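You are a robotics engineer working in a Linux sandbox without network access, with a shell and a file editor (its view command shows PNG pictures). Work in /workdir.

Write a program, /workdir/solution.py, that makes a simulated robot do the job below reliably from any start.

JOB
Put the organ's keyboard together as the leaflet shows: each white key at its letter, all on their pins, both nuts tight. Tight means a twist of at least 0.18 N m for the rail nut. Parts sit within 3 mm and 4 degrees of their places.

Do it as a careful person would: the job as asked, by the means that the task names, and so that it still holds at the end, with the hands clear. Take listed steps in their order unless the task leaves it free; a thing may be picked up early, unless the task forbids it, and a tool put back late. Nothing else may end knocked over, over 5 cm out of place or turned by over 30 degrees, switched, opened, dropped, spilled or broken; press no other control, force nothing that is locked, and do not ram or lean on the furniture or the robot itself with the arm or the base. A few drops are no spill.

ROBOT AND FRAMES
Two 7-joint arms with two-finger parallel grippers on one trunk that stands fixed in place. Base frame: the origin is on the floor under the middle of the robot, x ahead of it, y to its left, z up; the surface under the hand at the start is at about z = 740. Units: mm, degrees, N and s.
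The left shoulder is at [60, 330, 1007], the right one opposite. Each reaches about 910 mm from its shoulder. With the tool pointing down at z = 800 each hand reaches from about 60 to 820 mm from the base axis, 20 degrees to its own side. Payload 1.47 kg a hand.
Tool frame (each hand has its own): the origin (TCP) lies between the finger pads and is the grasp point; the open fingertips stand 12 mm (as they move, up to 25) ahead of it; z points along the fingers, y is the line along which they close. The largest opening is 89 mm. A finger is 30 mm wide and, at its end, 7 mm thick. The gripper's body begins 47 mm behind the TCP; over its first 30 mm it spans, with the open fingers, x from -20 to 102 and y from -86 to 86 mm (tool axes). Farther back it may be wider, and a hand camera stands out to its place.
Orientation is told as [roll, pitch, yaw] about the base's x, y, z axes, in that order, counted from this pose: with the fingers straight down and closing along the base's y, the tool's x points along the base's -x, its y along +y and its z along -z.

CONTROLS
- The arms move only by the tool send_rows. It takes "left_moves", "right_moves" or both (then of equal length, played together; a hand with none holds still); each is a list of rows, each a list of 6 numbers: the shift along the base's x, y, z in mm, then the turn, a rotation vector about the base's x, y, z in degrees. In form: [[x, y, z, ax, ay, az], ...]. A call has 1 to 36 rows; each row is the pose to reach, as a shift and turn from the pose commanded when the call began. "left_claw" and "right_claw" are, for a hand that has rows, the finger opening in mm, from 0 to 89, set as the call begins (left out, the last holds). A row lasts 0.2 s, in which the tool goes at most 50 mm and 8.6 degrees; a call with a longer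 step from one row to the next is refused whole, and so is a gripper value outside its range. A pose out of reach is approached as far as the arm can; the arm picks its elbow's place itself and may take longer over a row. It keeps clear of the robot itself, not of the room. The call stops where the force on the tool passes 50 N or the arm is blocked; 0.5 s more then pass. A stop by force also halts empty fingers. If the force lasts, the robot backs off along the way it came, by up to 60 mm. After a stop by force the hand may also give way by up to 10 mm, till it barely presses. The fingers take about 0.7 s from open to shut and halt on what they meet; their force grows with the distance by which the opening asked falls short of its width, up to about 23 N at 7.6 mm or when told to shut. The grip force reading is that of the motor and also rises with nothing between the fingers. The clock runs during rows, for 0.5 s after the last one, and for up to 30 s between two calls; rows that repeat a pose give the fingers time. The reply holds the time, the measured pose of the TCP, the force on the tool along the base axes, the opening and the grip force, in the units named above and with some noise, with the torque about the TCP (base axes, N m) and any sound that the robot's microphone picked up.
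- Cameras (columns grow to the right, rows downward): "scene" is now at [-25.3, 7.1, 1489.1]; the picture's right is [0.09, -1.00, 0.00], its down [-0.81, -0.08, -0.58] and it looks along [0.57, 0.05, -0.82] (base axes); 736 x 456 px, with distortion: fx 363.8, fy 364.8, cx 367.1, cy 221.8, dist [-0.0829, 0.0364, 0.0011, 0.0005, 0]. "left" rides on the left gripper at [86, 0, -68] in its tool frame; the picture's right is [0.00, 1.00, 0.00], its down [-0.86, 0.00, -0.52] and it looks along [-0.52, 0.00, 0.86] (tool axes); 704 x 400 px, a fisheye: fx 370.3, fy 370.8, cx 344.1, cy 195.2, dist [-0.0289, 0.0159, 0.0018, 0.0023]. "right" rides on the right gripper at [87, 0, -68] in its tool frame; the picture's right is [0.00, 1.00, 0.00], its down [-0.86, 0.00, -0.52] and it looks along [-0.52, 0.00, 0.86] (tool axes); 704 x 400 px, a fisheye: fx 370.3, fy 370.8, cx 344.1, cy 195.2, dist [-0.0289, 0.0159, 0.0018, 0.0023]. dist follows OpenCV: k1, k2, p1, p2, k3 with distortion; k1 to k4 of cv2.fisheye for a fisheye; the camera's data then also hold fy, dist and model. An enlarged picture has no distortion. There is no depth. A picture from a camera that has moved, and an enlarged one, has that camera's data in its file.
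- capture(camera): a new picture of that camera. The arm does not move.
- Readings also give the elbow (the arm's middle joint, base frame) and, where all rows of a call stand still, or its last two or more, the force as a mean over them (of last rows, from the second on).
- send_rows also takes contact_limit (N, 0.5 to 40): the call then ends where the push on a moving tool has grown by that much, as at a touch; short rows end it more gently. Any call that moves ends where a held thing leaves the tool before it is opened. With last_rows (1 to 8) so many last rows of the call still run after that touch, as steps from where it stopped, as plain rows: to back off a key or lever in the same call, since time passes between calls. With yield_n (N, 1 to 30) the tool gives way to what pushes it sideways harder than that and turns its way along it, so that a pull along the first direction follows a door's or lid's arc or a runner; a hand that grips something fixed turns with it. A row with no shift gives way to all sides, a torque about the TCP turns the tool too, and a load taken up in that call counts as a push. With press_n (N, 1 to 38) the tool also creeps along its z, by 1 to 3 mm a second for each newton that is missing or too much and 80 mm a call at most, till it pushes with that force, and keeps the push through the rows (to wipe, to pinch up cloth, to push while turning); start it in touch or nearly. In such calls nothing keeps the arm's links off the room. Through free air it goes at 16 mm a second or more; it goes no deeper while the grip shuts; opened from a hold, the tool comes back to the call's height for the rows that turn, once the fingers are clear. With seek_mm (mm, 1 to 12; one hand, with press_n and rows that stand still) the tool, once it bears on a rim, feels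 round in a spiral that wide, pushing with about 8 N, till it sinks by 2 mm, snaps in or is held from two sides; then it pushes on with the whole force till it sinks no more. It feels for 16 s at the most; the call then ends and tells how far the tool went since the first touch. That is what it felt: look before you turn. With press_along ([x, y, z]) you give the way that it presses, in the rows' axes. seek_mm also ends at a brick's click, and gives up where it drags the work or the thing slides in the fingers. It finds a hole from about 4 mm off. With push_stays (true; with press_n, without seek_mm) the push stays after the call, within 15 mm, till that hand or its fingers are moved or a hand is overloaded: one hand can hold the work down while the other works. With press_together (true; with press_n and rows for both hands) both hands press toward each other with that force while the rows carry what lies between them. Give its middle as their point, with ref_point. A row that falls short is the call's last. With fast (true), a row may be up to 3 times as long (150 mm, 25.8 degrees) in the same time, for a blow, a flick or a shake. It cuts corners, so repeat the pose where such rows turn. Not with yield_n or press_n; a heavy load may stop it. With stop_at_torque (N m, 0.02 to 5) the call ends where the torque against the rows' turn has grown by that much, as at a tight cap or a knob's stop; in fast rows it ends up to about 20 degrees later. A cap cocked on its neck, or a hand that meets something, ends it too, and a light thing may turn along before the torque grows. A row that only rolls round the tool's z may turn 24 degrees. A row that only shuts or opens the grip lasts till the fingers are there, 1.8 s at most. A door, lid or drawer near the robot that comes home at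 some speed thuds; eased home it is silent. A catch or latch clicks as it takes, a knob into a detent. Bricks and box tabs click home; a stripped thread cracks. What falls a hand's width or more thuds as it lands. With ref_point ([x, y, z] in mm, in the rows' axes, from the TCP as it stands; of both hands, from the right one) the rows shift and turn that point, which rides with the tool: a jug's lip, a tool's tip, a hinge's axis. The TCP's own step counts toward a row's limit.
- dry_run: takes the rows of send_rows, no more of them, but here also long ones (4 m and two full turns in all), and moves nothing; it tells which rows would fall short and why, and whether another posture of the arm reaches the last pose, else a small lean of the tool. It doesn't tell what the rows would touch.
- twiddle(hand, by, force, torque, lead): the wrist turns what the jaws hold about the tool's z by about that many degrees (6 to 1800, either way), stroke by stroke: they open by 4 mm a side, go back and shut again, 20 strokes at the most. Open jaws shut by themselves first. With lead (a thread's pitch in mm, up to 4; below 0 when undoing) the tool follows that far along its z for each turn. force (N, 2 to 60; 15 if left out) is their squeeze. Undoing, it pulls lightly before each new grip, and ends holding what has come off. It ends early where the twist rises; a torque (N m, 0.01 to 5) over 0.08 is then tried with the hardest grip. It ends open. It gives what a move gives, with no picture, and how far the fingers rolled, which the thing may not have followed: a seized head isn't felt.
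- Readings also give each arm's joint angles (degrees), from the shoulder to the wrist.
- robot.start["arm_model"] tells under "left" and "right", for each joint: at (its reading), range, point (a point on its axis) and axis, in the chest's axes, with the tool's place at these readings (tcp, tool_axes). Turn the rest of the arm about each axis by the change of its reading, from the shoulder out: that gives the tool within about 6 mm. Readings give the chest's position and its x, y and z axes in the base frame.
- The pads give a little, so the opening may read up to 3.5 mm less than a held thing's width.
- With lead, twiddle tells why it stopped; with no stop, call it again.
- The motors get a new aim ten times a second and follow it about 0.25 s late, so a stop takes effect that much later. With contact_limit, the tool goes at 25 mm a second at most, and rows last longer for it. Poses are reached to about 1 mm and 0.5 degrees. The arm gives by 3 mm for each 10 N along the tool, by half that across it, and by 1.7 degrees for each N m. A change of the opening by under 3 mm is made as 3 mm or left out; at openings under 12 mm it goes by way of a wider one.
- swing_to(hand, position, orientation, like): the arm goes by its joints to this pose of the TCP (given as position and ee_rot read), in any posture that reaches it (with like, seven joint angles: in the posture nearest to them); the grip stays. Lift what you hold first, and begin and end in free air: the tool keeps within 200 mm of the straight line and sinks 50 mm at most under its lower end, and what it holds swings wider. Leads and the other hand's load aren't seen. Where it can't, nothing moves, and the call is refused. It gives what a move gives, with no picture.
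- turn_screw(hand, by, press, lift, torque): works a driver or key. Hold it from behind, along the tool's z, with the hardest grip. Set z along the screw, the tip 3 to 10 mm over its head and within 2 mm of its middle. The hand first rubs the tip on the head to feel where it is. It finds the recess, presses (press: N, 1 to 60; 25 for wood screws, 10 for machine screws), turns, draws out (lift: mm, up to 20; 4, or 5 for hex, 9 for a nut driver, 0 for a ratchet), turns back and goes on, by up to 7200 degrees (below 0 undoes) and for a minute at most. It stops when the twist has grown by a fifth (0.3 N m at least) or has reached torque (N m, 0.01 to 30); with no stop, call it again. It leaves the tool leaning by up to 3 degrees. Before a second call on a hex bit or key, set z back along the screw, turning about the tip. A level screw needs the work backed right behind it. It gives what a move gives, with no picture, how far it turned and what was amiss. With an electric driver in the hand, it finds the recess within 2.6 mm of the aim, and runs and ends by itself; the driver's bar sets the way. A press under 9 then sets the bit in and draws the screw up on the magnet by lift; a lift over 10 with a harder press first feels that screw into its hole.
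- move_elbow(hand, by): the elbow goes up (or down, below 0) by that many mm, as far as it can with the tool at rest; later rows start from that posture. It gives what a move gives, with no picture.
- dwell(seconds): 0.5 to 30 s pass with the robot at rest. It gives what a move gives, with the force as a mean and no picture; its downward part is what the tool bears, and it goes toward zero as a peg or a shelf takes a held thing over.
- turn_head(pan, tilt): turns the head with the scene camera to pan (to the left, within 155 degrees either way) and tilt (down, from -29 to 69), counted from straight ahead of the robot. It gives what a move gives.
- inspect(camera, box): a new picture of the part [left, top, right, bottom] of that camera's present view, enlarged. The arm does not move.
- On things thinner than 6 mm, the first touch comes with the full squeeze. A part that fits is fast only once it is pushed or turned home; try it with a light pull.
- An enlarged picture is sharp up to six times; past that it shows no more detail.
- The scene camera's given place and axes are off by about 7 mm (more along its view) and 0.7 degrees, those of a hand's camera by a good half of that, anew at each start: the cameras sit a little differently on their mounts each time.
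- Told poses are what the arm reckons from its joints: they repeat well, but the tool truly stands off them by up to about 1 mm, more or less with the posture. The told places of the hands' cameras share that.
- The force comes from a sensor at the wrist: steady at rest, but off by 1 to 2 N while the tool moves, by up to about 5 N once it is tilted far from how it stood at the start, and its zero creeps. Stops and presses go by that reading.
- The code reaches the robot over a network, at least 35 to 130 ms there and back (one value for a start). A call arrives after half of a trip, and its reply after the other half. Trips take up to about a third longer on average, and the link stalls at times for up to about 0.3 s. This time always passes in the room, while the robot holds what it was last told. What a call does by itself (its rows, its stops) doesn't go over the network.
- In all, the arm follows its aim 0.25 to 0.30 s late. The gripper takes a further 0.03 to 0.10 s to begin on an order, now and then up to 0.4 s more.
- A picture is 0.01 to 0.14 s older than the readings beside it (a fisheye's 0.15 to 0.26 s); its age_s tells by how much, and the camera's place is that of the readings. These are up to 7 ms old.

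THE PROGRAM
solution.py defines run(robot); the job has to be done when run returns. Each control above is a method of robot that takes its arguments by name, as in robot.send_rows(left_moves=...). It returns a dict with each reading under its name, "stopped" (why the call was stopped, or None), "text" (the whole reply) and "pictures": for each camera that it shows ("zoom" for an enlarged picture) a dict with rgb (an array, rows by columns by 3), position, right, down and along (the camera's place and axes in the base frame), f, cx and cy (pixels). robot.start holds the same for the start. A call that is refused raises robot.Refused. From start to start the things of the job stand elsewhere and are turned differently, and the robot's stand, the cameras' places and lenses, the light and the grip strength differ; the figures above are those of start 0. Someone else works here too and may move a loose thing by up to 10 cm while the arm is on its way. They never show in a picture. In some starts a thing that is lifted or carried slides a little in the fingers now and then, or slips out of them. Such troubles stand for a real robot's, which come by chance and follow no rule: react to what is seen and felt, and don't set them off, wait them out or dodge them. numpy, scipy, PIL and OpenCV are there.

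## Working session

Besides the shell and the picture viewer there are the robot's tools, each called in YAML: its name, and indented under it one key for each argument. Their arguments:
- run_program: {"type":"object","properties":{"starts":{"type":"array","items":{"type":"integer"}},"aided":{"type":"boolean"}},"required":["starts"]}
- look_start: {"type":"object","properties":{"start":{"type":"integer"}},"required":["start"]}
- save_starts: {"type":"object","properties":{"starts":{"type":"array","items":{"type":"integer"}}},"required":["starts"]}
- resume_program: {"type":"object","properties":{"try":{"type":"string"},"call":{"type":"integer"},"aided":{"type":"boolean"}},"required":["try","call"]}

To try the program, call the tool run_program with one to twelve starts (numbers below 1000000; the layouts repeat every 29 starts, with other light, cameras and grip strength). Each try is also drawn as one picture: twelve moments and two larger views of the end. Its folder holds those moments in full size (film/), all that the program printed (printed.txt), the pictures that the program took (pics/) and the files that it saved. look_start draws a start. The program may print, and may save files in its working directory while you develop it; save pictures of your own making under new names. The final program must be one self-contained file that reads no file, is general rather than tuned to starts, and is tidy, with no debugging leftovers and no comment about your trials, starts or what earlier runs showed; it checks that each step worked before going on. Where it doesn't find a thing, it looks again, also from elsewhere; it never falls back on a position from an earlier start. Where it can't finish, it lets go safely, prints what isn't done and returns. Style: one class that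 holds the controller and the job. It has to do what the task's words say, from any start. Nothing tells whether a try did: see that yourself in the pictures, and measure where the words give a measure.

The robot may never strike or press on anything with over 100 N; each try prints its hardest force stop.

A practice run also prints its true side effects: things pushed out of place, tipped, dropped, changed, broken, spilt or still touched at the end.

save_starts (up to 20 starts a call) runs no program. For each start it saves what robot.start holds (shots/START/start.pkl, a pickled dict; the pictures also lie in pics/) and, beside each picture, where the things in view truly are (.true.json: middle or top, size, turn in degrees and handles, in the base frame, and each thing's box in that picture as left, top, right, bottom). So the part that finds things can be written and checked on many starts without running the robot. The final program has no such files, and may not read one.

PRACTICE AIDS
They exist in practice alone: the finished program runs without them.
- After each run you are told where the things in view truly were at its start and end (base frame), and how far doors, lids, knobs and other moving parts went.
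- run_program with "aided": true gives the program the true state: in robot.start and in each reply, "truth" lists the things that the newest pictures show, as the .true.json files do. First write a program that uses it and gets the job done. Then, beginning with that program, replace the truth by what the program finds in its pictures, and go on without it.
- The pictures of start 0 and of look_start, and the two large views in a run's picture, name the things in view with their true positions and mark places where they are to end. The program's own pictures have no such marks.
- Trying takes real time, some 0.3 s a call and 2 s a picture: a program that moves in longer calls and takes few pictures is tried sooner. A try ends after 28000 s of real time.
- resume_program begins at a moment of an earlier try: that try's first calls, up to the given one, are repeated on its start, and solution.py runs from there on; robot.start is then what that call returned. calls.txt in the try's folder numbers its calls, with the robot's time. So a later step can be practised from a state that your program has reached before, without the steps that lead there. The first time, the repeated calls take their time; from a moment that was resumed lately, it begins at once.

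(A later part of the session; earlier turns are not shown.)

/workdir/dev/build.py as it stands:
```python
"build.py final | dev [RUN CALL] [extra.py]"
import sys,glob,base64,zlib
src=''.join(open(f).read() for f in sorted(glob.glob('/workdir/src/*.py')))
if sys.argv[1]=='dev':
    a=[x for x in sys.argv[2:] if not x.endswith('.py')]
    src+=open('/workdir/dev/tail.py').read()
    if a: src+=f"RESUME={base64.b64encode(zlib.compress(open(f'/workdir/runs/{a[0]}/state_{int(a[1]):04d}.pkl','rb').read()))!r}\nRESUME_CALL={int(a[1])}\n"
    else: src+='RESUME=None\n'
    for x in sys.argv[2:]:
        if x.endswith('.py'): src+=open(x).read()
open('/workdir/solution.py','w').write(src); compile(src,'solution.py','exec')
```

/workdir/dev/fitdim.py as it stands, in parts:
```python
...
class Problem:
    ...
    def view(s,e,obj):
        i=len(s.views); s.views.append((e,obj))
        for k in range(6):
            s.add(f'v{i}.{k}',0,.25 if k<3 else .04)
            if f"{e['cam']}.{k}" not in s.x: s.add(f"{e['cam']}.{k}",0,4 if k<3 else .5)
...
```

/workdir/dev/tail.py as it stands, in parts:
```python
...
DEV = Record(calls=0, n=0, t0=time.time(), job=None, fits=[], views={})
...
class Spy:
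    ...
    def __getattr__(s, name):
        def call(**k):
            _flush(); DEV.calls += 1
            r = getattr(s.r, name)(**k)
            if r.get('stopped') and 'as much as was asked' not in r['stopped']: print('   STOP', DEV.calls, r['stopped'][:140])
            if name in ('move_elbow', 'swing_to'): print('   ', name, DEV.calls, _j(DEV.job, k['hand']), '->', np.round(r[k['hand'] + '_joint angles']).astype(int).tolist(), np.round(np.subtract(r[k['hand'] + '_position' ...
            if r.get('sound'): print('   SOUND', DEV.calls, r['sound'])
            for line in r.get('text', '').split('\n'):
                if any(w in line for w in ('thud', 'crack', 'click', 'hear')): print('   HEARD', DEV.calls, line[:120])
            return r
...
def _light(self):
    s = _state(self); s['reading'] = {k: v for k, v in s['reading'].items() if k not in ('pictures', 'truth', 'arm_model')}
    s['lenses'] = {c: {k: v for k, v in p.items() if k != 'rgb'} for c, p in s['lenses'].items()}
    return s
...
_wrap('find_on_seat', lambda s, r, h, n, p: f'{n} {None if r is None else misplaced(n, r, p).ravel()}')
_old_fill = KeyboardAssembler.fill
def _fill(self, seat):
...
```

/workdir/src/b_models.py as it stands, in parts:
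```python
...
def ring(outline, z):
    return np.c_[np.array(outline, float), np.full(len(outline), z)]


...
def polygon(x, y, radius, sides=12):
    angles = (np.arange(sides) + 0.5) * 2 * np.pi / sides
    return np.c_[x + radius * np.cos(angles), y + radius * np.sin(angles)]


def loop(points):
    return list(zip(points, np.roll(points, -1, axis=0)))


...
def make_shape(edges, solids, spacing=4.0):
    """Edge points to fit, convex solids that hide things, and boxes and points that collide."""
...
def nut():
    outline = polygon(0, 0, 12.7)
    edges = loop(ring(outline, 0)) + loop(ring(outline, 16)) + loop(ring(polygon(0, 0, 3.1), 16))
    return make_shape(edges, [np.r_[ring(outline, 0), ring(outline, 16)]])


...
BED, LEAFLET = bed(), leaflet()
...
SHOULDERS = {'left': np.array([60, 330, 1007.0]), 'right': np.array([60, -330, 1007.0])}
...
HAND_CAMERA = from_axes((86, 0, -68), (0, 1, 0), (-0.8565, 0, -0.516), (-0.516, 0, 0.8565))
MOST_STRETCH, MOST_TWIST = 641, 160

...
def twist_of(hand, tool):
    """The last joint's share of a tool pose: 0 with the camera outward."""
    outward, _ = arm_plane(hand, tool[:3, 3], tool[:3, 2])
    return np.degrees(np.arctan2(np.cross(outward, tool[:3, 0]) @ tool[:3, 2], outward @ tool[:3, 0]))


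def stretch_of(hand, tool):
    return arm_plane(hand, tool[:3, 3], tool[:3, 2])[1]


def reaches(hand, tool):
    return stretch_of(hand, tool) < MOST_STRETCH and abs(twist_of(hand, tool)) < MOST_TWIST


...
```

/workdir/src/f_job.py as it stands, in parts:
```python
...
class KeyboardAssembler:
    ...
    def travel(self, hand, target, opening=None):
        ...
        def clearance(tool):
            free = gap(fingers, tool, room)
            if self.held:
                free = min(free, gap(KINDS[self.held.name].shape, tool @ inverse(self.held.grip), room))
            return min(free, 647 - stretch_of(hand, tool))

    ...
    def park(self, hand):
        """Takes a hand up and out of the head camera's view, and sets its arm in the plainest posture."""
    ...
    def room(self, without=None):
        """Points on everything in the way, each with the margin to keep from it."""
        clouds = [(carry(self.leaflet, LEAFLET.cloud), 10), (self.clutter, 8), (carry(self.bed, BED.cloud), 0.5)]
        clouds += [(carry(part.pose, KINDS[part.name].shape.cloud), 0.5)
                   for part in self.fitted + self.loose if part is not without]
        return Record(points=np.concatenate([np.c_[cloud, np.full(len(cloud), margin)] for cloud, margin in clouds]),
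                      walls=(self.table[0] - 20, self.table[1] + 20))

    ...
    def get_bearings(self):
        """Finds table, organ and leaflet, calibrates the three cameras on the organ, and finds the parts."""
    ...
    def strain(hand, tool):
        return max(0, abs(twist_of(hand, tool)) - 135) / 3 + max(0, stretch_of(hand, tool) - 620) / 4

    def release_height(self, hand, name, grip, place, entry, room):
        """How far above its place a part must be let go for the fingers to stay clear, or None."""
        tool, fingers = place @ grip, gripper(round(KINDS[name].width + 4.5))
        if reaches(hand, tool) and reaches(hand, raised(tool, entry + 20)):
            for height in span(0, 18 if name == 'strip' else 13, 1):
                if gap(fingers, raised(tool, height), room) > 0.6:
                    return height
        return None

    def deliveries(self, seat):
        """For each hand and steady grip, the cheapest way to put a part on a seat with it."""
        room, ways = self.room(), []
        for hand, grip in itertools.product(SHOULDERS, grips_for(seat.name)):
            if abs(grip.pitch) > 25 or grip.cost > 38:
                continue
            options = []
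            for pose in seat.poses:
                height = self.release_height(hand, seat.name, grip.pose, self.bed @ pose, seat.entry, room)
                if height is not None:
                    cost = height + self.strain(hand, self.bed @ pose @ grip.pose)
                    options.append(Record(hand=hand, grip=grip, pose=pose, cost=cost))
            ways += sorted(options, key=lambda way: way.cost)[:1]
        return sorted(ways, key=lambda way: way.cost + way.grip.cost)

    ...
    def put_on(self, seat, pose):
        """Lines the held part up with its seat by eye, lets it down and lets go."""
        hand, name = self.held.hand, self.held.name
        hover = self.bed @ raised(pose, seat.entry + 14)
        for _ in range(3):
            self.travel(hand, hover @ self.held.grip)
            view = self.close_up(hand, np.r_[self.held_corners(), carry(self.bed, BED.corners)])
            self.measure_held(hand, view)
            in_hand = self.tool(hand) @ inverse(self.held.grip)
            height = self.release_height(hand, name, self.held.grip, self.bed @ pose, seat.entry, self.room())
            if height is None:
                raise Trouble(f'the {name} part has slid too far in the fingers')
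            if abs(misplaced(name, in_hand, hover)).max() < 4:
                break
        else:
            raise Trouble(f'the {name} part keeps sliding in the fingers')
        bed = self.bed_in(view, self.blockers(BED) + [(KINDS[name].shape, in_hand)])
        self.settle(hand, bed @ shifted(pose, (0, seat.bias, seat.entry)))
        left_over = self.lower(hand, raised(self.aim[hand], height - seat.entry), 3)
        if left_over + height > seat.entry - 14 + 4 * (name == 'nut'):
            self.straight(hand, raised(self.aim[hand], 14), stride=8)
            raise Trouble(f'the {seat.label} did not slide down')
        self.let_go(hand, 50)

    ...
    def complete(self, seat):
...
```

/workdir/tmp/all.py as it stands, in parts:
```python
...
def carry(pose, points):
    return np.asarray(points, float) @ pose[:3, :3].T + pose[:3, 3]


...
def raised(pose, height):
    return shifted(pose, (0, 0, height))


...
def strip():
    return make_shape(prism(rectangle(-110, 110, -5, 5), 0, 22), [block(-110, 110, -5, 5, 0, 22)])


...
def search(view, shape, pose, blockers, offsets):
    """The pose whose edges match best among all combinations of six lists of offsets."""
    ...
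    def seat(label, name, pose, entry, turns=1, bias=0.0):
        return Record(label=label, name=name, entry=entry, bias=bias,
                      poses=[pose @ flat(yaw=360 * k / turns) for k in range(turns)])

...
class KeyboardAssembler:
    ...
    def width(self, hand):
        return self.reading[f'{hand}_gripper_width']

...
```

```bash
cd /workdir && python3 - <<'E'
p='src/b_models.py'; s=open(p).read()
s=s.replace('''    outline = polygon(0, 0, 12.7)
    edges = loop(ring(outline, 0)) + loop(ring(outline, 16)) + loop(ring(polygon(0, 0, 3.1), 16))
    return make_shape(edges, [np.r_[ring(outline, 0), ring(outline, 16)]])
''','''    knob, collar = polygon(0, 0, 12.7), polygon(0, 0, 6)
    edges = loop(ring(knob, 5)) + loop(ring(knob, 16)) + loop(ring(polygon(0, 0, 3.1), 16))
    return make_shape(edges, [np.r_[ring(knob, 5), ring(knob, 16)], np.r_[ring(collar, 0), ring(collar, 5)]])
''')
s=s.replace('''def reaches(hand, tool):
    return stretch_of(hand, tool) < MOST_STRETCH and abs(twist_of(hand, tool)) < MOST_TWIST
''','''def reaches(hand, tool, spare=6):
    return stretch_of(hand, tool) < MOST_STRETCH - spare and abs(twist_of(hand, tool)) < MOST_TWIST - spare
''').replace("MOST_STRETCH, MOST_TWIST = 641, 160","MOST_STRETCH, MOST_TWIST = 646, 166")
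open(p,'w').write(s)
p='src/f_job.py'; s=open(p).read()
s=s.replace("(carry(self.leaflet, LEAFLET.cloud), 10)","(carry(self.leaflet, LEAFLET.cloud), 4)")
s=s.replace("647 - stretch_of(hand, tool)","MOST_STRETCH + 1 - stretch_of(hand, tool)")
s=s.replace("def release_height(self, hand, name, grip, place, entry, room):","def release_height(self, hand, name, grip, place, entry, room, spare):")
s=s.replace("if reaches(hand, tool) and reaches(hand, raised(tool, entry + 20)):","if reaches(hand, tool, spare) and reaches(hand, raised(tool, entry + 20), spare):")
s=s.replace("self.bed @ pose, seat.entry, room)","self.bed @ pose, seat.entry, room, 10)")
s=s.replace("self.bed @ pose, seat.entry, self.room())","self.bed @ pose, seat.entry, self.room(), 0)")
s=s.replace("max(0, stretch_of(hand, tool) - 620) / 4","max(0, stretch_of(hand, tool) - 610) / 3")
open(p,'w').write(s)
p='dev/tail.py'; s=open(p).read()
s=s.replace("_old_fill = ","""_old_stock = KeyboardAssembler.take_stock
def _stock(self, view):
    cv2.imwrite(f'survey_{DEV.calls:04d}.png', view.rgb.astype(np.uint8)[..., ::-1])
    pickle.dump(dict(state=_light(self), f=view.f, centre=view.centre, pose=view.pose), open(f'survey_{DEV.calls:04d}.pkl', 'wb'))
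    return _old_stock(self, view)
KeyboardAssembler.take_stock = _stock
_old_fill = """)
s=s.replace("print('   STOP', DEV.calls, r['stopped'][:140])","print('   STOP', DEV.calls, r['t'], r['stopped'][:90], r['left_position'], r['right_position'])")
open(p,'w').write(s)
E
cat > dev/x_skip.py <<'E'
def _search_for(self, name): raise KeyError(name)
KeyboardAssembler.search_for = _search_for
def EXTRA(job):
    job.get_bearings()
    while job.open_seats:
        try: job.complete(job.open_seats[0])
        except (KeyError, Trouble) as e: print('SKIPPING', e)
        job.open_seats.pop(0)
    for hand in SHOULDERS: job.park(hand)
E
python3 dev/build.py dev dev/x_skip.py
```

```text
(no output)
```

run_program:
  starts: [1,2,4,5,16,17]

```text
start 1: the program ran to its end; ended at 1814 s after 925 calls; force stops 0; side effects: none; picture: runs/020_start1/film.png
truly, at the start (base frame, mm): white organ key middle [495.0, -236.0, 749.0], turned -91.0 degrees; black organ key middle [571.0, 469.0, 754.0], turned -101.0 degrees; white organ key middle [576.0, 387.0, 749.0], turned -90.0 degrees; black organ key middle [680.0, 247.0, 754.0], turned -65.0 degrees; white organ key middle [484.0, 227.0, 749.0], turned -81.0 degrees; white organ key middle [791.0, -334.0, 749.0], turned -85.0 degrees; black organ key middle [556.0, -183.0, 754.0], turned -88.0 degrees; white organ key middle [609.0, 589.0, 749.0], turned -71.0 degrees; black organ key middle [626.0, -311.0, 754.0], turned -74.0 degrees; white organ key middle [460.0, -315.0, 749.0], turned -100.0 degrees; black organ key middle [709.0, -203.0, 754.0], turned 10.0 degrees; white organ key middle [567.0, 339.0, 749.0], turned -89.0 degrees; wide organ key middle [571.0, -141.0, 749.0],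 turned -89.0 degrees; front strip middle [446.0, 144.0, 751.0], turned 173.0 degrees; hold-down rail middle [788.0, 377.0, 746.0], turned -99.0 degrees; rail nut middle [921.0, -259.0, 748.0], turned -76.0 degrees
truly, at the end (base frame, mm): white organ key middle [665.0, 132.0, 771.0], turned -90.0 degrees; black organ key middle [690.0, 123.0, 776.0], turned -90.0 degrees; white organ key middle [665.0, 109.0, 771.0], turned -90.0 degrees; black organ key middle [743.0, 107.0, 794.0], turned -126.0 degrees; white organ key middle [666.0, 85.0, 771.0], turned -90.0 degrees; white organ key middle [665.0, 62.0, 771.0], turned -90.0 degrees; black organ key middle [689.0, 94.0, 776.0], turned -90.0 degrees; white organ key middle [665.0, 38.0, 771.0], turned -90.0 degrees; black organ key middle [690.0, 27.0, 776.0], turned -90.0 degrees; white organ key middle [665.0, 14.0, 771.0], turned -90.0 degrees; black organ key middle [690.0, 53.0, 776.0], turned -90.0 degrees; white organ key middle [666.0, -9.0, 771.0], turned -90.0 degrees; wide organ key middle [666.0, -32.0, 771.0], turned -90.0 degrees; front strip middle [571.0, 50.0, 763.0], turned 90.0 degrees; hold-down rail middle [799.0, 80.0, 806.0], turned -48.0 degrees; rail nut middle [724.0, -62.0, 802.0], turned 48.0 degrees

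start 2: the program ran to its end; ended at 990 s after 544 calls; force stops 1, the hardest at 50 N; side effects: none; picture: runs/020_start2/film.png
truly, at the start (base frame, mm): white organ key middle [612.0, -191.0, 749.0], turned -88.0 degrees; black organ key middle [620.0, 518.0, 754.0], turned -107.0 degrees; white organ key middle [537.0, 439.0, 749.0], turned -95.0 degrees; black organ key middle [627.0, 339.0, 754.0], turned 81.0 degrees; white organ key middle [591.0, 265.0, 749.0], turned 109.0 degrees; white organ key middle [675.0, -348.0, 749.0], turned -108.0 degrees; black organ key middle [520.0, -142.0, 754.0], turned -101.0 degrees; white organ key middle [502.0, 610.0, 749.0], turned -20.0 degrees; black organ key middle [574.0, -235.0, 754.0], turned -92.0 degrees; white organ key middle [583.0, -282.0, 749.0], turned -92.0 degrees; black organ key middle [756.0, -120.0, 754.0], turned 159.0 degrees; white organ key middle [579.0, 390.0, 749.0], turned -90.0 degrees; wide organ key middle [627.0, -76.0, 749.0], turned 75.0 degrees; front strip middle [396.0, 126.0, 751.0], turned -124.0 degrees; hold-down rail middle [726.0, 416.0, 746.0], turned 84.0 degrees; rail nut middle [859.0, -297.0, 748.0], turned 107.0 degrees
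truly, at the end (base frame, mm): white organ key middle [665.0, 182.0, 771.0], turned -90.0 degrees; black organ key middle [691.0, 172.0, 776.0], turned -90.0 degrees; white organ key middle [666.0, 158.0, 771.0], turned -90.0 degrees; black organ key middle [476.0, 106.0, 746.0], turned 157.0 degrees; white organ key middle [665.0, 135.0, 771.0], turned -90.0 degrees; white organ key middle [665.0, 111.0, 771.0], turned -90.0 degrees; black organ key middle [691.0, 144.0, 776.0], turned -90.0 degrees; white organ key middle [665.0, 88.0, 771.0], turned -90.0 degrees; black organ key middle [690.0, 103.0, 776.0], turned -90.0 degrees; white organ key middle [666.0, 64.0, 771.0], turned -90.0 degrees; black organ key middle [689.0, 77.0, 790.0], turned 5.0 degrees; white organ key middle [666.0, 41.0, 771.0], turned -90.0 degrees; wide organ key middle [665.0, 17.0, 771.0], turned -90.0 degrees; front strip middle [384.0, 134.0, 745.0], turned -123.0 degrees; hold-down rail middle [724.0, 100.0, 803.0], turned 90.0 degrees; rail nut middle [456.0, 124.0, 752.0], turned 128.0 degrees

start 4: the program ran to its end; ended at 1525 s after 854 calls; force stops 0; side effects: none; picture: runs/020_start4/film.png
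truly, at the start (base frame, mm): white organ key middle [595.0, -332.0, 749.0], turned -91.0 degrees; black organ key middle [575.0, 393.0, 754.0], turned 10.0 degrees; white organ key middle [546.0, 295.0, 749.0], turned -83.0 degrees; black organ key middle [706.0, 199.0, 754.0], turned -108.0 degrees; white organ key middle [586.0, 136.0, 749.0], turned -94.0 degrees; white organ key middle [595.0, -545.0, 749.0], turned 103.0 degrees; black organ key middle [637.0, -263.0, 754.0], turned -60.0 degrees; white organ key middle [769.0, 432.0, 749.0], turned -20.0 degrees; black organ key middle [585.0, -377.0, 754.0], turned -80.0 degrees; white organ key middle [626.0, -452.0, 749.0], turned -86.0 degrees; black organ key middle [788.0, -301.0, 754.0], turned 150.0 degrees; white organ key middle [544.0, 233.0, 749.0], turned 84.0 degrees; wide organ key middle [444.0, -152.0, 749.0], turned 121.0 degrees; front strip middle [454.0, 69.0, 751.0], turned -94.0 degrees; hold-down rail middle [797.0, 141.0, 746.0], turned -87.0 degrees; rail nut middle [870.0, -305.0, 748.0], turned -48.0 degrees
truly, at the end (base frame, mm): white organ key middle [665.0, 32.0, 771.0], turned -90.0 degrees; black organ key middle [691.0, 23.0, 776.0], turned -90.0 degrees; white organ key middle [665.0, 9.0, 771.0], turned -90.0 degrees; black organ key middle [677.0, -79.0, 786.0], turned -95.0 degrees; white organ key middle [665.0, -15.0, 771.0], turned -90.0 degrees; white organ key middle [666.0, -39.0, 771.0], turned -90.0 degrees; black organ key middle [691.0, -47.0, 776.0], turned -90.0 degrees; white organ key middle [665.0, -62.0, 771.0], turned -90.0 degrees; black organ key middle [690.0, -5.0, 776.0], turned -90.0 degrees; white organ key middle [665.0, -86.0, 771.0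], turned -90.0 degrees; black organ key middle [279.0, -522.0, 746.0], turned 138.0 degrees; white organ key middle [665.0, -109.0, 771.0], turned -90.0 degrees; wide organ key middle [666.0, -133.0, 771.0], turned -90.0 degrees; front strip middle [570.0, -50.0, 763.0], turned -90.0 degrees; hold-down rail middle [724.0, -50.0, 797.0], turned 90.0 degrees; rail nut middle [724.0, 62.0, 819.0], turned -75.0 degrees

start 5: the program ran to its end; ended at 1679 s after 836 calls; force stops 0; side effects: none; picture: runs/020_start5/film.png
truly, at the start (base frame, mm): white organ key middle [560.0, -233.0, 749.0], turned -86.0 degrees; black organ key middle [581.0, 460.0, 754.0], turned -95.0 degrees; white organ key middle [605.0, 391.0, 749.0], turned -86.0 degrees; black organ key middle [584.0, 278.0, 754.0], turned -71.0 degrees; white organ key middle [569.0, 221.0, 749.0], turned -87.0 degrees; white organ key middle [608.0, -443.0, 749.0], turned -178.0 degrees; black organ key middle [536.0, -130.0, 754.0], turned -90.0 degrees; white organ key middle [556.0, 524.0, 749.0], turned -93.0 degrees; black organ key middle [524.0, -276.0, 754.0], turned -85.0 degrees; white organ key middle [633.0, -319.0, 749.0], turned -90.0 degrees; black organ key middle [655.0, -182.0, 754.0], turned -97.0 degrees; white organ key middle [579.0, 345.0, 749.0], turned -90.0 degrees; wide organ key middle [415.0, -63.0, 749.0], turned -92.0 degrees; front strip middle [406.0, 94.0, 751.0], turned 95.0 degrees; hold-down rail middle [754.0, 331.0, 746.0], turned -77.0 degrees; rail nut middle [738.0, -259.0, 748.0], turned -101.0 degrees
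truly, at the end (base frame, mm): white organ key middle [666.0, 132.0, 771.0], turned -90.0 degrees; black organ key middle [690.0, 122.0, 776.0], turned -90.0 degrees; white organ key middle [666.0, 108.0, 771.0], turned -90.0 degrees; black organ key middle [481.0, 122.0, 746.0], turned 180.0 degrees; white organ key middle [666.0, 85.0, 771.0], turned -90.0 degrees; white organ key middle [665.0, 61.0, 771.0], turned -90.0 degrees; black organ key middle [691.0, 94.0, 776.0], turned -90.0 degrees; white organ key middle [666.0, 38.0, 771.0], turned -90.0 degrees; black organ key middle [266.0, -311.0, 746.0], turned 85.0 degrees; white organ key middle [632.0, -328.0, 750.0], turned 174.0 degrees; black organ key middle [691.0, 53.0, 776.0], turned -90.0 degrees; white organ key middle [665.0, -9.0, 771.0], turned -90.0 degrees; wide organ key middle [665.0, -33.0, 771.0], turned -90.0 degrees; front strip middle [576.0, 55.0, 782.0], turned 89.0 degrees; hold-down rail middle [724.0, 51.0, 788.0], turned -90.0 degrees; rail nut middle [724.0, 162.0, 802.0], turned -39.0 degrees

start 16: the program ran to its end; ended at 1108 s after 618 calls; force stops 0; side effects: none; picture: runs/020_start16/film.png
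truly, at the start (base frame, mm): white organ key middle [562.0, -132.0, 749.0], turned -97.0 degrees; black organ key middle [546.0, 546.0, 754.0], turned -75.0 degrees; white organ key middle [342.0, 426.0, 749.0], turned 5.0 degrees; black organ key middle [726.0, 376.0, 754.0], turned -100.0 degrees; white organ key middle [539.0, 347.0, 749.0], turned -96.0 degrees; white organ key middle [655.0, -369.0, 749.0], turned -94.0 degrees; black organ key middle [591.0, -77.0, 754.0], turned -93.0 degrees; white organ key middle [549.0, 688.0, 749.0], turned 157.0 degrees; black organ key middle [565.0, -191.0, 754.0], turned -95.0 degrees; white organ key middle [597.0, -253.0, 749.0], turned -86.0 degrees; black organ key middle [718.0, -87.0, 754.0], turned 165.0 degrees; white organ key middle [696.0, 452.0, 749.0], turned -79.0 degrees; wide organ key middle [533.0, -5.0, 749.0], turned -93.0 degrees; front strip middle [413.0, 153.0, 751.0], turned 67.0 degrees; hold-down rail middle [904.0, 454.0, 746.0], turned -69.0 degrees; rail nut middle [713.0, -187.0, 748.0], turned -75.0 degrees
truly, at the end (base frame, mm): white organ key middle [666.0, 232.0, 771.0], turned -90.0 degrees; black organ key middle [690.0, 194.0, 776.0], turned -90.0 degrees; white organ key middle [666.0, 208.0, 771.0], turned -90.0 degrees; black organ key middle [690.0, 222.0, 776.0], turned -90.0 degrees; white organ key middle [665.0, 185.0, 771.0], turned -90.0 degrees; white organ key middle [666.0, 161.0, 771.0], turned -90.0 degrees; black organ key middle [690.0, 153.0, 776.0], turned -90.0 degrees; white organ key middle [666.0, 138.0, 771.0], turned -90.0 degrees; black organ key middle [691.0, 126.0, 776.0], turned -90.0 degrees; white organ key middle [665.0, 114.0, 771.0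], turned -90.0 degrees; black organ key middle [690.0, 99.0, 776.0], turned -90.0 degrees; white organ key middle [665.0, 91.0, 771.0], turned -90.0 degrees; wide organ key middle [665.0, 67.0, 771.0], turned -90.0 degrees; front strip middle [571.0, 150.0, 763.0], turned 90.0 degrees; hold-down rail middle [904.0, 454.0, 746.0], turned -69.0 degrees; rail nut middle [724.0, 262.0, 802.0], turned -75.0 degrees

start 17: the program ran to its end; ended at 1297 s after 733 calls; force stops 0; side effects: none; picture: runs/020_start17/film.png
truly, at the start (base frame, mm): white organ key middle [552.0, -275.0, 749.0], turned -92.0 degrees; black organ key middle [371.0, 270.0, 754.0], turned 36.0 degrees; white organ key middle [622.0, 362.0, 749.0], turned -88.0 degrees; black organ key middle [627.0, 186.0, 754.0], turned -73.0 degrees; white organ key middle [406.0, 113.0, 749.0], turned 30.0 degrees; white organ key middle [747.0, -497.0, 749.0], turned 14.0 degrees; black organ key middle [547.0, -218.0, 754.0], turned -78.0 degrees; white organ key middle [631.0, 534.0, 749.0], turned -65.0 degrees; black organ key middle [735.0, -316.0, 754.0], turned 94.0 degrees; white organ key middle [595.0, -374.0, 749.0], turned -92.0 degrees; black organ key middle [736.0, -236.0, 754.0], turned -34.0 degrees; white organ key middle [601.0, 276.0, 749.0], turned -92.0 degrees; wide organ key middle [591.0, -157.0, 749.0], turned -98.0 degrees; front strip middle [421.0, -110.0, 751.0], turned 114.0 degrees; hold-down rail middle [902.0, 326.0, 746.0], turned -44.0 degrees; rail nut middle [907.0, -298.0, 748.0], turned 146.0 degrees
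truly, at the end (base frame, mm): white organ key middle [665.0, 82.0, 771.0], turned -90.0 degrees; black organ key middle [690.0, 44.0, 776.0], turned -90.0 degrees; white organ key middle [665.0, 59.0, 771.0], turned -90.0 degrees; black organ key middle [691.0, 72.0, 776.0], turned -90.0 degrees; white organ key middle [666.0, 35.0, 771.0], turned -90.0 degrees; white organ key middle [665.0, 11.0, 771.0], turned -90.0 degrees; black organ key middle [691.0, -24.0, 776.0], turned -90.0 degrees; white organ key middle [665.0, -12.0, 771.0], turned -90.0 degrees; black organ key middle [689.0, -51.0, 776.0], turned -90.0 degrees; white organ key middle [665.0, -36.0, 771.0], turned -90.0 degrees; black organ key middle [691.0, 3.0, 776.0], turned -90.0 degrees; white organ key middle [665.0, -59.0, 771.0], turned -90.0 degrees; wide organ key middle [666.0, -82.0, 771.0], turned -90.0 degrees; front strip middle [571.0, 0.0, 763.0], turned 90.0 degrees; hold-down rail middle [724.0, 0.0, 788.0], turned -90.0 degrees; rail nut middle [907.0, -298.0, 748.0], turned 146.0 degrees
```

```bash
cd /workdir; cat > dev/brief.py <<'E'
import sys,re
for run in sys.argv[1:]:
    print('=====',run); last=None; seat=None; shown=None; prev=None
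    for l in open(f'/workdir/runs/{run}/log.txt'):
        l=l.rstrip()
        if l.startswith('---'): seat=l; continue
        if 'pick_up:' in l: last=re.sub(r' real=\d+| width.*?(?= slid)|\[[-\d, ]+\]$| +(?= )','',l); continue
        if l.startswith('[') or l.startswith('   fit') or 'move_elbow' in l or 'swing_to' in l or l.startswith('stroke') or 'torque grew' in l: continue
        if l==prev: continue
        prev=l
        if last!=shown: print('  ',last); shown=last
        print(l[:170])
E
python3 dev/brief.py 020_start{1,2,4,5,16,17}
```

```text
===== 020_start1
   [81 t=173] pick_up: E left hold -80 pitch 0 skew 0 twist -23 direct True slid [ 0.12 -0.1 0.38 0.03 -0.16 -0.02] 
   STOP 82 174.6 stopped in row 5 (left hand): the held thing left the tool; the commanded pose is now the  [571.4, 150.7, 829.4] [260.1, -330.1, 1236.7]
key E: the E part slipped out of the fingers
   [187 t=364] pick_up: B left hold -80 pitch 0 skew 0 twist -0 direct True slid [-0.4 -0.03 -0.1 -0.02 -0.22 0.04] 
   STOP 206 400.0 stopped in row 5 (right hand): the held thing left the tool; the commanded pose is now the [260.0, 330.0, 1235.9] [565.7, -141.2, 807.8]
key wide C: the wide C part slipped out of the fingers
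   STOP 223 431.0 stopped in row 6 (right hand): the held thing left the tool; the commanded pose is now the [260.1, 330.0, 1235.9] [565.8, -136.0, 815.9]
key wide C: the wide C part slipped out of the fingers
   [266 t=498] pick_up: black left hold -60 pitch 0 skew 0 twist 27 direct True slid [-0.09 0.16 0.06 -0.16 -0.08 0.22] 
black key 1: the black key 1 does not sit right
   [296 t=548] pick_up: black left hold -60 pitch 0 skew 0 twist -33 direct True slid [ 0.28 0.15 -1.44 -0.44 0.3 0.16] 
black key 1: the black key 1 did not slide down
   [410 t=740] pick_up: black left hold -60 pitch 0 skew 0 twist -32 direct True slid [ 0.09 0.17 0.06 -0.21 -0.06 0.24] 
SKIPPING the black key 1 could not be fitted
   [460 t=828] pick_up: black right hold -88 pitch 0 skew 0 twist -15 direct True slid [ 0.31 0.53 -1.17 -0.29 0.22 -0.01] 
SKIPPING 'black'
   [480 t=880] pick_up: strip left hold 0 pitch 0 skew 0 twist -18 direct True slid [ 0.42 -0.18 1.14 -0.01 -1.08 0.02] 
front strip: the front strip does not sit right
SKIPPING 'strip'
   [510 t=941] pick_up: rail left hold -25 pitch -25 skew 0 twist 91 direct True slid [-0.97 -0.25 0.08 0.02 0.17 0.18] 
hold-down rail: the hold-down rail did not slide down
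   [542 t=1002] pick_up: rail left hold 75 pitch 0 skew 0 twist 102 direct True slid [-1.3 -0.19 -0.96 -0.03 0.84 -0.04] 
hold-down rail: the hold-down rail does not sit right
SKIPPING 'rail'
   [572 t=1044] pick_up: nut right hold 0 pitch 25 skew 0 twist 13 direct False slid [-1.4 0.3 1.63 0.15 -0.01 0.11] 
   STOP 573 1046.1 stopped in row 9 (right hand): the held thing left the tool; the commanded pose is now the [259.2, 329.5, 1237.3] [612.4, -167.1, 817.2]
left nut: the nut part slipped out of the fingers
   STOP 591 1068.6 stopped in row 5 (right hand): the held thing left the tool; the commanded pose is now the [259.2, 329.6, 1237.2] [673.1, -186.9, 810.5]
left nut: the nut part slipped out of the fingers
   [624 t=1125] pick_up: nut left hold 0 pitch 0 skew 0 twist 131 direct True slid [-0.73 -0.21 1.53 0.29 -0.06 -0.02] 
   STOP 625 1128.6 stopped in row 15 (left hand): the held thing left the tool; the commanded pose is now the [723.2, 161.1, 866.6] [260.3, -330.1, 1236.9]
left nut: the nut part slipped out of the fingers
   [643 t=1151] pick_up: nut left hold 0 pitch 0 skew 0 twist 88 direct True slid [-1.05 -0.05 1.55 -0.32 -0.5 -0.02] 
left nut: the nut does not get tight
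   [794 t=1521] pick_up: nut right hold 0 pitch 45 skew 0 twist 11 direct False slid [-1.81 0.34 0.89 -0.01 2.61 0.04] 
SKIPPING the left nut could not be fitted
   [806 t=1547] pick_up: nut right hold 0 pitch 8 skew 0 twist 121 direct True slid [-0.65 0.26 1.57 0.21 -0.21 0.02] 
right nut: the right hand did not arrive: it fell short
===== 020_start2
   [186 t=376] pick_up: wide C right hold -92 pitch 0 skew 0 twist -142 direct True slid [-0.29 -0.56 -0.62 0.02 0.11 -0.33] 
black key 1: the black part is no longer where it was seen
   [221 t=433] pick_up: black left hold -60 pitch 0 skew 0 twist 37 direct True slid [ 0.17 0.64 -0.74 -0.63 0.65 0.35] 
black key 1: the black key 1 did not slide down
   [294 t=556] pick_up: black right hold -88 pitch 8 skew 0 twist 15 direct True slid [-0.22 -0.06 1.04 -0.16 -0.69 -0.15] 
black key 3: the black key 3 does not sit right
   [320 t=600] pick_up: black left hold -60 pitch -25 skew 0 twist 9 direct True slid [ 0.83 0.19 -0.47 -0.19 0.33 0.11] 
black key 3: the black key 3 did not slide down
black key 3: the black part slipped out of the fingers
   STOP 352 658.4 stopped in row 1 (left hand): the held thing left the tool; the commanded pose is now the  [454.3, 110.5, 828.3] [259.7, -330.0, 1237.0]
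   [370 t=686] pick_up: black right hold -46 pitch 8 skew 0 twist -55 direct False slid [ 0.12 0.23 -0.99 -0.15 -0.07 -0.16] 
   STOP 371 689.5 stopped in row 8 (right hand): the held thing left the tool; the commanded pose is now the [260.2, 329.8, 1236.8] [644.3, -120.7, 827.8]
black key 3: the black part slipped out of the fingers
   [407 t=754] pick_up: black left hold -60 pitch 0 skew 0 twist -139 direct True slid [-0.27 0.22 -0.58 0.24 0.49 0.09] 
black key 3: the black key 3 did not slide down
SKIPPING the black key 3 could not be fitted
SKIPPING 'black'
   STOP 422 794.7 stopped in row 6 (left hand): the held thing left the tool; the commanded pose is now the  [396.1, 126.4, 819.9] [260.0, -329.8, 1237.1]
front strip: the strip part slipped out of the fingers
SKIPPING 'strip'
   [442 t=835] pick_up: rail left hold 0 pitch 8 skew 0 twist 106 direct True slid [-0.23 0.01 -1.09 -0.08 -0.17 0.28] 
hold-down rail: the hold-down rail does not sit right
hold-down rail: no hand can get at the rail part
SKIPPING the hold-down rail could not be fitted
   [520 t=958] pick_up: nut left hold 0 pitch 0 skew 0 twist 132 direct True slid [-0.43 0.04 1.5 0.02 0.08 0.01] 
left nut: the left nut did not slide down
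   STOP 532 979.1 stopped in row 1 (left hand): the force on the tool passed its limit at 50 N (the readings [459.7, 120.4, 786.8] [260.3, -330.1, 1236.9]
SKIPPING 'nut'
===== 020_start4
   [128 t=261] pick_up: G left hold -80 pitch 8 skew 0 twist -65 direct True slid [ 0.42 0.03 -0.43 -0.01 -0.06 0.04] 
key G: the key G did not slide down
   [282 t=526] pick_up: black right hold -60 pitch 0 skew 0 twist -24 direct True slid [ 0.24 0.95 -0.33 -0.61 0.65 0.23] 
black key 3: the black key 3 does not sit right
   [310 t=571] pick_up: black left hold -72 pitch 8 skew 0 twist 7 direct True slid [-0.44 0.09 1.21 0.14 -0.44 0.15] 
black key 3: the black key 3 did not slide down
   [371 t=678] pick_up: black right hold -60 pitch 0 skew 0 twist 28 direct True slid [-0.23 0.73 0.58 -0.09 -0.3 0.21] 
   STOP 398 724.0 stopped in row 5 (right hand): the held thing left the tool; the commanded pose is now the [259.9, 329.8, 1237.4] [450.2, -121.6, 822.6]
black key 3: the black part slipped out of the fingers
   [416 t=750] pick_up: black right hold -60 pitch 0 skew 0 twist 28 direct True slid [ 0.24 0.53 -0.83 0.09 0.43 0.08] 
black key 3: the black key 3 did not slide down
SKIPPING the black key 3 could not be fitted
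   [443 t=804] pick_up: black right hold -60 pitch 0 skew 0 twist -123 direct True slid [ 0.33 0.87 -0.45 -0.32 0.21 0.22] 
black key 4: the black key 4 did not slide down
   [472 t=851] pick_up: black right hold -60 pitch 0 skew 0 twist 29 direct True slid [-0.76 0.58 -0.38 0.03 0.14 0.11] 
black key 4: the right hand did not arrive: it fell short
   [504 t=900] pick_up: black right hold -60 pitch 0 skew 0 twist 32 direct True slid [-0.14 0.59 0.16 0.07 -0.08 0.14] 
black key 4: the black key 4 did not slide down
   [533 t=945] pick_up: black right hold -60 pitch 0 skew 0 twist 29 direct True slid [-0.12 0.79 -0.38 -0.3 0.12 0.17] 
SKIPPING the black key 4 could not be fitted
SKIPPING 'black'
   [548 t=987] pick_up: strip left hold 0 pitch 0 skew 0 twist 61 direct True slid [-0.45 0.18 0.7 -0.38 -0.66 0.08] 
front strip: the front strip does not sit right
SKIPPING 'strip'
   [575 t=1038] pick_up: rail left hold 0 pitch 25 skew 15 twist 68 direct False slid [-1.76 0.03 -1.46 0.26 -1.86 -0.52] 
   HEARD 583 heard: thud, thud
   [589 t=1070] pick_up: rail right hold 50 pitch 0 skew 0 twist 17 direct True slid [ 0.24 0.05 -0.76 0.03 -0. 0.36] 
hold-down rail: the hold-down rail does not sit right
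SKIPPING 'rail'
   [622 t=1115] pick_up: nut right hold 0 pitch 16 skew 0 twist 3 direct True slid [-1.03 0.41 1.57 -0.06 -0.32 0.1 ] 
left nut: the nut does not get tight
   [775 t=1400] pick_up: nut right hold 0 pitch 25 skew 0 twist 6 direct True slid [-1.61 0.33 2.06 0.11 -0.32 0.13] 
left nut: the left nut did not slide down
   [806 t=1457] pick_up: nut left hold 0 pitch 8 skew 0 twist 134 direct True slid [-1.29 0.12 0.7 0.03 -0.67 0.06] 
   STOP 815 1477.0 stopped in row 22 (left hand): the held thing left the tool; the commanded pose is now the [462.4, 121.4, 817.1] [260.1, -329.9, 1236.8]
left nut: the nut part slipped out of the fingers
   [834 t=1504] pick_up: nut left hold 0 pitch 8 skew 0 twist 55 direct True slid [-0.59 0.11 2.04 0.11 -0.35 0.01] 
left nut: the left nut does not sit right
SKIPPING 'nut'
===== 020_start5
   [126 t=263] pick_up: G left hold -80 pitch 0 skew 0 twist 24 direct True slid [ 0.1 0.54 -0.42 0.01 -0.03 0.2 ] 
   STOP 145 299.4 stopped in row 5 (right hand): the held thing left the tool; the commanded pose is now the [259.8, 329.8, 1237.4] [627.2, -321.7, 814.6]
key A: the A part slipped out of the fingers
key A: the A part is no longer where it was seen
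SKIPPING 'A'
   [231 t=455] pick_up: black left hold -60 pitch 0 skew 0 twist -44 direct True slid [-0.62 0.64 -1.33 -0.26 0.84 0.1 ] 
black key 2: the black key 2 does not sit right
   [258 t=502] pick_up: black left hold -60 pitch 0 skew 0 twist -25 direct True slid [-0.07 0.6 -1.14 -0.14 0.72 0.07] 
black key 2: the black key 2 did not slide down
   [359 t=686] pick_up: black left hold -60 pitch 0 skew 0 twist -118 direct True slid [-0.22 0.79 -0.53 -0.43 0.02 0.11] 
   STOP 392 746.8 stopped in row 5 (left hand): the held thing left the tool; the commanded pose is now the  [459.9, 109.8, 823.9] [260.2, -330.2, 1237.0]
black key 2: the black part slipped out of the fingers
SKIPPING the black key 2 could not be fitted
   [403 t=766] pick_up: black right hold -72 pitch 8 skew 0 twist 24 direct True slid [-0.16 0.22 -1.4 -0.18 0.84 0.07] 
black key 3: the black key 3 does not sit right
   [430 t=812] pick_up: black left hold -60 pitch 0 skew 0 twist -119 direct True slid [-0.2 0.61 0.09 -0.22 0.06 0.03] 
black key 3: the black key 3 did not slide down
   [500 t=936] pick_up: black left hold -60 pitch 0 skew 0 twist -119 direct True slid [ 0.38 0.8 -0.73 -0.38 0.46 0.2 ] 
   STOP 532 995.0 stopped in row 5 (left hand): the held thing left the tool; the commanded pose is now the  [459.0, 110.1, 823.1] [259.9, -330.2, 1236.9]
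black key 3: the black part slipped out of the fingers
   [551 t=1026] pick_up: black right hold -72 pitch 8 skew 0 twist 3 direct True slid [ 0.05 0.01 -1.61 0.11 0.85 0.02] 
black key 3: the black key 3 did not slide down
SKIPPING the black key 3 could not be fitted
SKIPPING 'black'
   [568 t=1071] pick_up: strip left hold 0 pitch 0 skew 0 twist 51 direct True slid [-0.3 0.1 1.2 -0.07 -0.91 0.33] 
front strip: the front strip did not slide down
   [600 t=1147] pick_up: strip left hold 0 pitch 0 skew 0 twist 93 direct True slid [-0.4 0.22 -1.41 0.01 -0.99 0.21] 
front strip: the strip part has slid too far in the fingers
   [650 t=1279] pick_up: strip left hold 0 pitch 0 skew 0 twist 93 direct True slid [ 2.74 -0.86 2.66 -0.07 -7.32 0.25] 
front strip: the front strip does not sit right
SKIPPING 'strip'
   [679 t=1333] pick_up: rail left hold 105 pitch 0 skew 0 twist 86 direct True slid [ 1.06 0.4 -1.12 -0.04 0.03 0.13] 
   HEARD 697 heard: thud
   [817 t=1658] pick_up: nut right hold 0 pitch 8 skew 0 twist -6 direct True slid [-0.12 0.12 1.35 -0.1 -0.23 0.02] 
right nut: the right nut does not sit right
SKIPPING 'nut'
===== 020_start16
   [87 t=182] pick_up: E left hold -80 pitch 0 skew 0 twist 7 direct True slid [ 0.37 0.41 0.53 -0.06 -0.27 0.12] 
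key F: a finger landed on something by the F part
   [124 t=248] pick_up: F right hold -92 pitch 25 skew 0 twist 4 direct True slid [ 0.96 -0.04 -0.01 0.05 -0.99 -0.01] 
key F: the F part has slid too far in the fingers
   [151 t=306] pick_up: F left hold -80 pitch 0 skew 0 twist -49 direct True slid [ 0.71 0.45 0.7 0.03 -0.23 0.21] 
   STOP 165 331.9 stopped in row 5 (left hand): the held thing left the tool; the commanded pose is now the  [551.5, 691.8, 813.7] [260.1, -330.1, 1237.0]
key G: the G part slipped out of the fingers
   [336 t=627] pick_up: black right hold -60 pitch 0 skew 0 twist -54 direct False slid [-0.08 -0.24 0.39 0.25 0.14 0.21] 
   STOP 344 647.3 stopped in row 12 (right hand): the arm was blocked (forearm on something outside); the co [259.9, 330.1, 1237.0] [315.8, -269.7, 1142.9]
   [371 t=708] pick_up: strip left hold 0 pitch 0 skew 0 twist 86 direct True slid [ 0.21 0.17 0.22 0.12 -0.67 0.15] 
hold-down rail: no hand can get at the rail part
SKIPPING the hold-down rail could not be fitted
   [439 t=784] pick_up: nut right hold 0 pitch 0 skew 0 twist 102 direct False slid [-0.69 0.08 1.64 -0.16 0.34 -0.06] 
   STOP 440 786.7 stopped in row 8 (right hand): the held thing left the tool; the commanded pose is now the [260.3, 330.0, 1237.0] [515.1, -136.9, 815.8]
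left nut: the nut part slipped out of the fingers
   [458 t=810] pick_up: nut left hold 0 pitch 0 skew 0 twist 48 direct True slid [-0.43 0.24 1.66 -0.22 -0.24 0.04] 
left nut: the nut does not get tight
left nut: no hand can get at the nut part
SKIPPING 'nut'
===== 020_start17
   [64 t=148] pick_up: D left hold -80 pitch 0 skew 0 twist 2 direct True slid [-0.18 0.16 0.01 -0.02 -0.01 0.1 ] 
key D: the key D did not slide down
   [215 t=427] pick_up: wide C right hold -68 pitch 0 skew 0 twist 26 direct True slid [ 0.17 -0.18 0.24 0.12 0.11 -0.1 ] 
key wide C: the key wide C did not slide down
   [268 t=518] pick_up: black left hold -60 pitch 0 skew 0 twist -32 direct True slid [ 0.04 0.16 -0.3 0.1 0.22 0.15] 
black key 1: the black key 1 does not sit right
   [297 t=567] pick_up: black left hold -60 pitch 0 skew 0 twist -138 direct True slid [ 0.88 0.45 -0.24 -0.45 0.7 0.32] 
black key 1: the black key 1 did not slide down
   [413 t=763] pick_up: black left hold -60 pitch 0 skew 0 twist -28 direct True slid [-1.36 0.07 0.9 0.28 0.31 0.14] 
SKIPPING the black key 1 could not be fitted
black key 2: the black part is no longer where it was seen
   [526 t=981] pick_up: strip left hold 0 pitch 0 skew 0 twist 15 direct True slid [-0. -0.09 0.24 -0.01 -0.21 0.15] 
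front strip: the front strip did not slide down
   [641 t=1235] pick_up: nut right hold 0 pitch 25 skew 0 twist -7 direct True slid [-0.57 0.07 1.13 -0.08 -0.52 -0.07] 
left nut: the left nut does not sit right
left nut: no hand can get at the nut part
SKIPPING the left nut could not be fitted
right nut: no hand can get at the nut part
SKIPPING the right nut could not be fitted
```

```bash
cd /workdir && grep -h -B2 "find_on_seat" runs/020_start*/log.txt | grep -v "^--" | python3 -c "
import sys,re
L=[l.strip() for l in sys.stdin]
for a,b in zip(L,L[1:]):
    if 'find_on_seat' in b and not re.search(r'seat: [A-G] |wide',b): print(a,'|',b.split('seat:')[1])
"; grep -H -B3 "did not slide" runs/020_start{4,17}/log.txt | grep -v "bed_in\|elbow" | cut -c6-190 | head -40
```

```text
fit 0278 black:0.49 black:0.60/133 |  black [ 2.91 -0.1  20.46  4.46 -0.43  1.2 ]
fit 0432 black:0.53/119 black:0.45 |  black [ 0.9   0.86  0.12  0.9   0.9  -0.52]
fit 0452 black:0.66/146 black:0.48 |  black [ 0.52  0.43 -0.02  0.52  0.41  0.14]
fit 0469 black:0.67/120 black:0.61 |  black [-0.33  0.27 -0.26 -0.32  0.19 -0.67]
fit 0491 strip:0.40 strip:0.55/79 |  strip [ 1.82  0.63  2.41  2.61  3.46 37.53]
fit 0554 rail:0.24 rail:0.65/96 |  rail [ 1.39 -1.05 27.05  0.3  -0.18  6.24]
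fit 0651 nut:0.47 nut:0.69/94 |  nut [-0.52 -1.81  1.23  0.38 -0.26  1.13]
fit 0845 nut:0.89 nut:0.92/92 |  nut [0.32 0.17 1.22 0.47 0.21 1.22]
fit 0270 black:0.79/132 black:0.65 |  black [-0.62  0.03 -0.13 -0.62  0.11 -0.22]
fit 0289 black:0.64/137 black:0.60 |  black [-0.26  0.48  0.53 -0.26  0.07  0.05]
fit 0308 black:0.54 black:0.54/143 |  black [ 0.01 -0.54  0.26  0.01 -0.32 -0.01]
fit 0326 black:0.63/125 black:0.57 |  black [ 0.83  0.24  0.95  0.83  0.25 -0.05]
fit 0362 black:0.73/155 black:0.49 |  black [0.05 0.47 0.09 0.05 0.36 0.05]
fit 0387 strip:0.73/83 strip:0.67 |  strip [-1.69  1.21  0.02 -1.5   1.21 -0.04]
fit 0467 nut:0.89 nut:0.93/93 |  nut [-0.06 -0.48  1.06 -0.05 -0.66  1.06]
fit 0278 black:0.52 black:0.59/133 |  black [ 3.35  0.06 19.92  4.8  -0.23  1.3 ]
fit 0459 black:0.59/136 black:0.49 |  black [ 0.04  0.18  0.23  0.04  0.32 -0.18]
fit 0478 black:0.57/137 black:0.46 |  black [ 0.4   0.79  0.3   0.41  0.91 -0.2 ]
fit 0497 black:0.63/137 black:0.55 |  black [ 0.25  0.11  0.37  0.25  0.33 -0.3 ]
fit 0513 black:0.59/126 black:0.49 |  black [-0.6  -0.06  0.37 -0.6   0.49  0.72]
fit 0598 strip:0.28 strip:0.62/57 |  strip [-0.01  1.51 -0.44  0.36  1.51 -0.43]
fit 0633 rail:0.63/56 rail:0.58 |  rail [-0.83  0.8   0.74  0.68  0.8   0.34]
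fit 0650 nut:0.74 nut:0.89/84 |  nut [-2.13 -0.8   2.38  0.26  0.45  2.15]
fit 0265 black:0.77/135 black:0.57 |  black [ 0.05  0.24  0.46  0.05  0.27 -0.37]
fit 0284 black:0.72/136 black:0.55 |  black [ 0.14  0.05  0.18  0.14  0.12 -0.14]
fit 0302 black:0.55 black:0.73/138 |  black [-1.38 -0.26 10.6  -0.44  0.19 -4.41]
fit 0454 rail:0.30 rail:0.68/103 |  rail [ 0.2  -0.22  0.51 -1.1   1.57 30.49]
fit 0253 black:0.68/131 black:0.57 |  black [ 0.38 -0.15 -0.4   0.38 -0.33 -0.69]
fit 0275 black:0.73/144 black:0.57 |  black [-0.38 -0.05 -0.95 -0.38  0.01 -0.05]
fit 0291 black:0.54 black:0.60/125 |  black [ 3.72 -1.59 18.34  4.88 -1.46  1.75]
fit 0557 strip:0.28 strip:0.68/98 |  strip [ 1.07  1.89 -1.12  1.06  4.69 33.9 ]
fit 0603 rail:0.38 rail:0.65/113 |  rail [ 0.1   0.76 19.46  0.64  0.01  0.11]
fit 0631 nut:0.77/93 nut:0.69 |  nut [0.45 0.14 1.19 0.57 0.16 1.19]
fit 0843 nut:0.30 nut:0.69/94 |  nut [ 0.96 -2.24 11.38  0.97 -1.55 11.36]
fit 0224 black:0.75/137 black:0.60 |  black [-0.34 -0.26  0.36 -0.34 -0.09 -0.24]
fit 0240 black:0.52 black:0.59/155 |  black [ 1.65  0.45 11.95  2.35  0.44 24.93]
fit 0411 black:0.55 black:0.64/140 |  black [ 1.06  0.98 18.41  2.62  1.56 -0.82]
fit 0660 strip:0.25 strip:0.48/56 |  strip [  0.15   0.05 -12.88  -1.93   3.32  24.89]
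fit 0693 rail:0.77/58 rail:0.75 |  rail [ 0.63  0.05  1.28  0.48  0.06 -0.54]
fit 0728 nut:0.88 nut:0.92/93 |  nut [-0.3  -0.47  1.01 -0.35 -0.57  1.01]
fit 0825 nut:0.83 nut:0.91/93 |  nut [1.75 1.06 4.01 1.78 1.   4.01]
020_start4/log.txt-[133 t=271 real=334] settle: [ 0.36  0.3   0.1   0.36 -0.15 -0.55] [31, 54, 6, 61, -12, 59, 40]
020_start4/log.txt-[134 t=273 real=336] lower: left 18.1 F [-0.9, 0.3, -0.1] stop True
020_start4/log.txt:key G: the key G did not slide down

020_start4/log.txt-[314 t=580 real=702] settle: [ 0.29  0.08  0.33  0.29 -0.32  0.22] [37, 52, -7, 63, 1, 58, 33]
020_start4/log.txt-[315 t=582 real=703] lower: left 28.8 F [-0.8, 0.1, -0.2] stop True
020_start4/log.txt:black key 3: the black key 3 did not slide down

020_start4/log.txt-[346 t=639 real=772] settle: [-0.12 -0.18 -0.   -0.11  0.37 -0.03] [25, 50, 0, 64, 0, 66, 25]
020_start4/log.txt-[347 t=640 real=774] lower: left 28.9 F [-0.3, -0.2, 0.4] stop True
020_start4/log.txt:black key 3: the black key 3 did not slide down

020_start4/log.txt-[374 t=686 real=833] settle: [-0.33  0.26 -0.63 -0.33 -0.03 -0.49] [24, 50, 1, 64, -1, 65, 25]
020_start4/log.txt-[375 t=687 real=835] lower: left 28.2 F [-0.2, -0.3, 0.9] stop True
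020_start4/log.txt:black key 3: the black key 3 did not slide down

020_start4/log.txt-[422 t=758 real=929] settle: [ 0.17  0.13  0.05  0.17 -0.24 -0.48] [23, 51, 3, 63, -3, 66, 26]
020_start4/log.txt-[423 t=759 real=930] lower: left 29.2 F [0.0, -0.4, 0.5] stop True
020_start4/log.txt:black key 3: the black key 3 did not slide down

020_start4/log.txt-[447 t=813 real=984] settle: [ 0.25 -0.26  1.16  0.26  0.42  0.38] [22, 46, 0, 71, 0, 61, 23]
020_start4/log.txt-[448 t=814 real=986] lower: left 32.8 F [-0.1, -0.4, 0.9] stop True
020_start4/log.txt:black key 4: the black key 4 did not slide down

020_start4/log.txt-[508 t=907 real=1112] settle: [-0.12  0.12  0.31 -0.12 -0.28 -0.02] [20, 47, 3, 69, -2, 63, 24]
020_start4/log.txt-[509 t=908 real=1115] lower: left 29.6 F [0.1, 0.0, -0.1] stop True
020_start4/log.txt:black key 4: the black key 4 did not slide down

020_start4/log.txt-[536 t=951 real=1166] settle: [-0.38 -0.2  -0.62 -0.38 -0.44 -0.59] [19, 47, 5, 69, -4, 63, 24]
020_start4/log.txt-[537 t=952 real=1169] lower: left 29.7 F [-0.4, -0.5, -0.5] stop True
020_start4/log.txt:black key 4: the black key 4 did not slide down

020_start4/log.txt-[779 t=1407 real=1717] settle: [0.18 0.14 0.52 0.11 0.16 0.52] [34, 50, -5, 72, 5, 32, -2]
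020_start4/log.txt-[780 t=1408 real=1720] lower: left 12.2 F [-0.5, -0.2, 0.3] stop True
020_start4/log.txt:left nut: the left nut did not slide down

020_start4/log.txt-[810 t=1464 real=1784] settle: [0.08 0.17 0.06 0.03 0.13 0.06] [32, 52, -21, 63, 27, 61, -52]
020_start4/log.txt-[811 t=1466 real=1786] lower: left 11.6 F [-0.4, 0.2, -0.8] stop True
020_start4/log.txt:left nut: the left nut did not slide down
```

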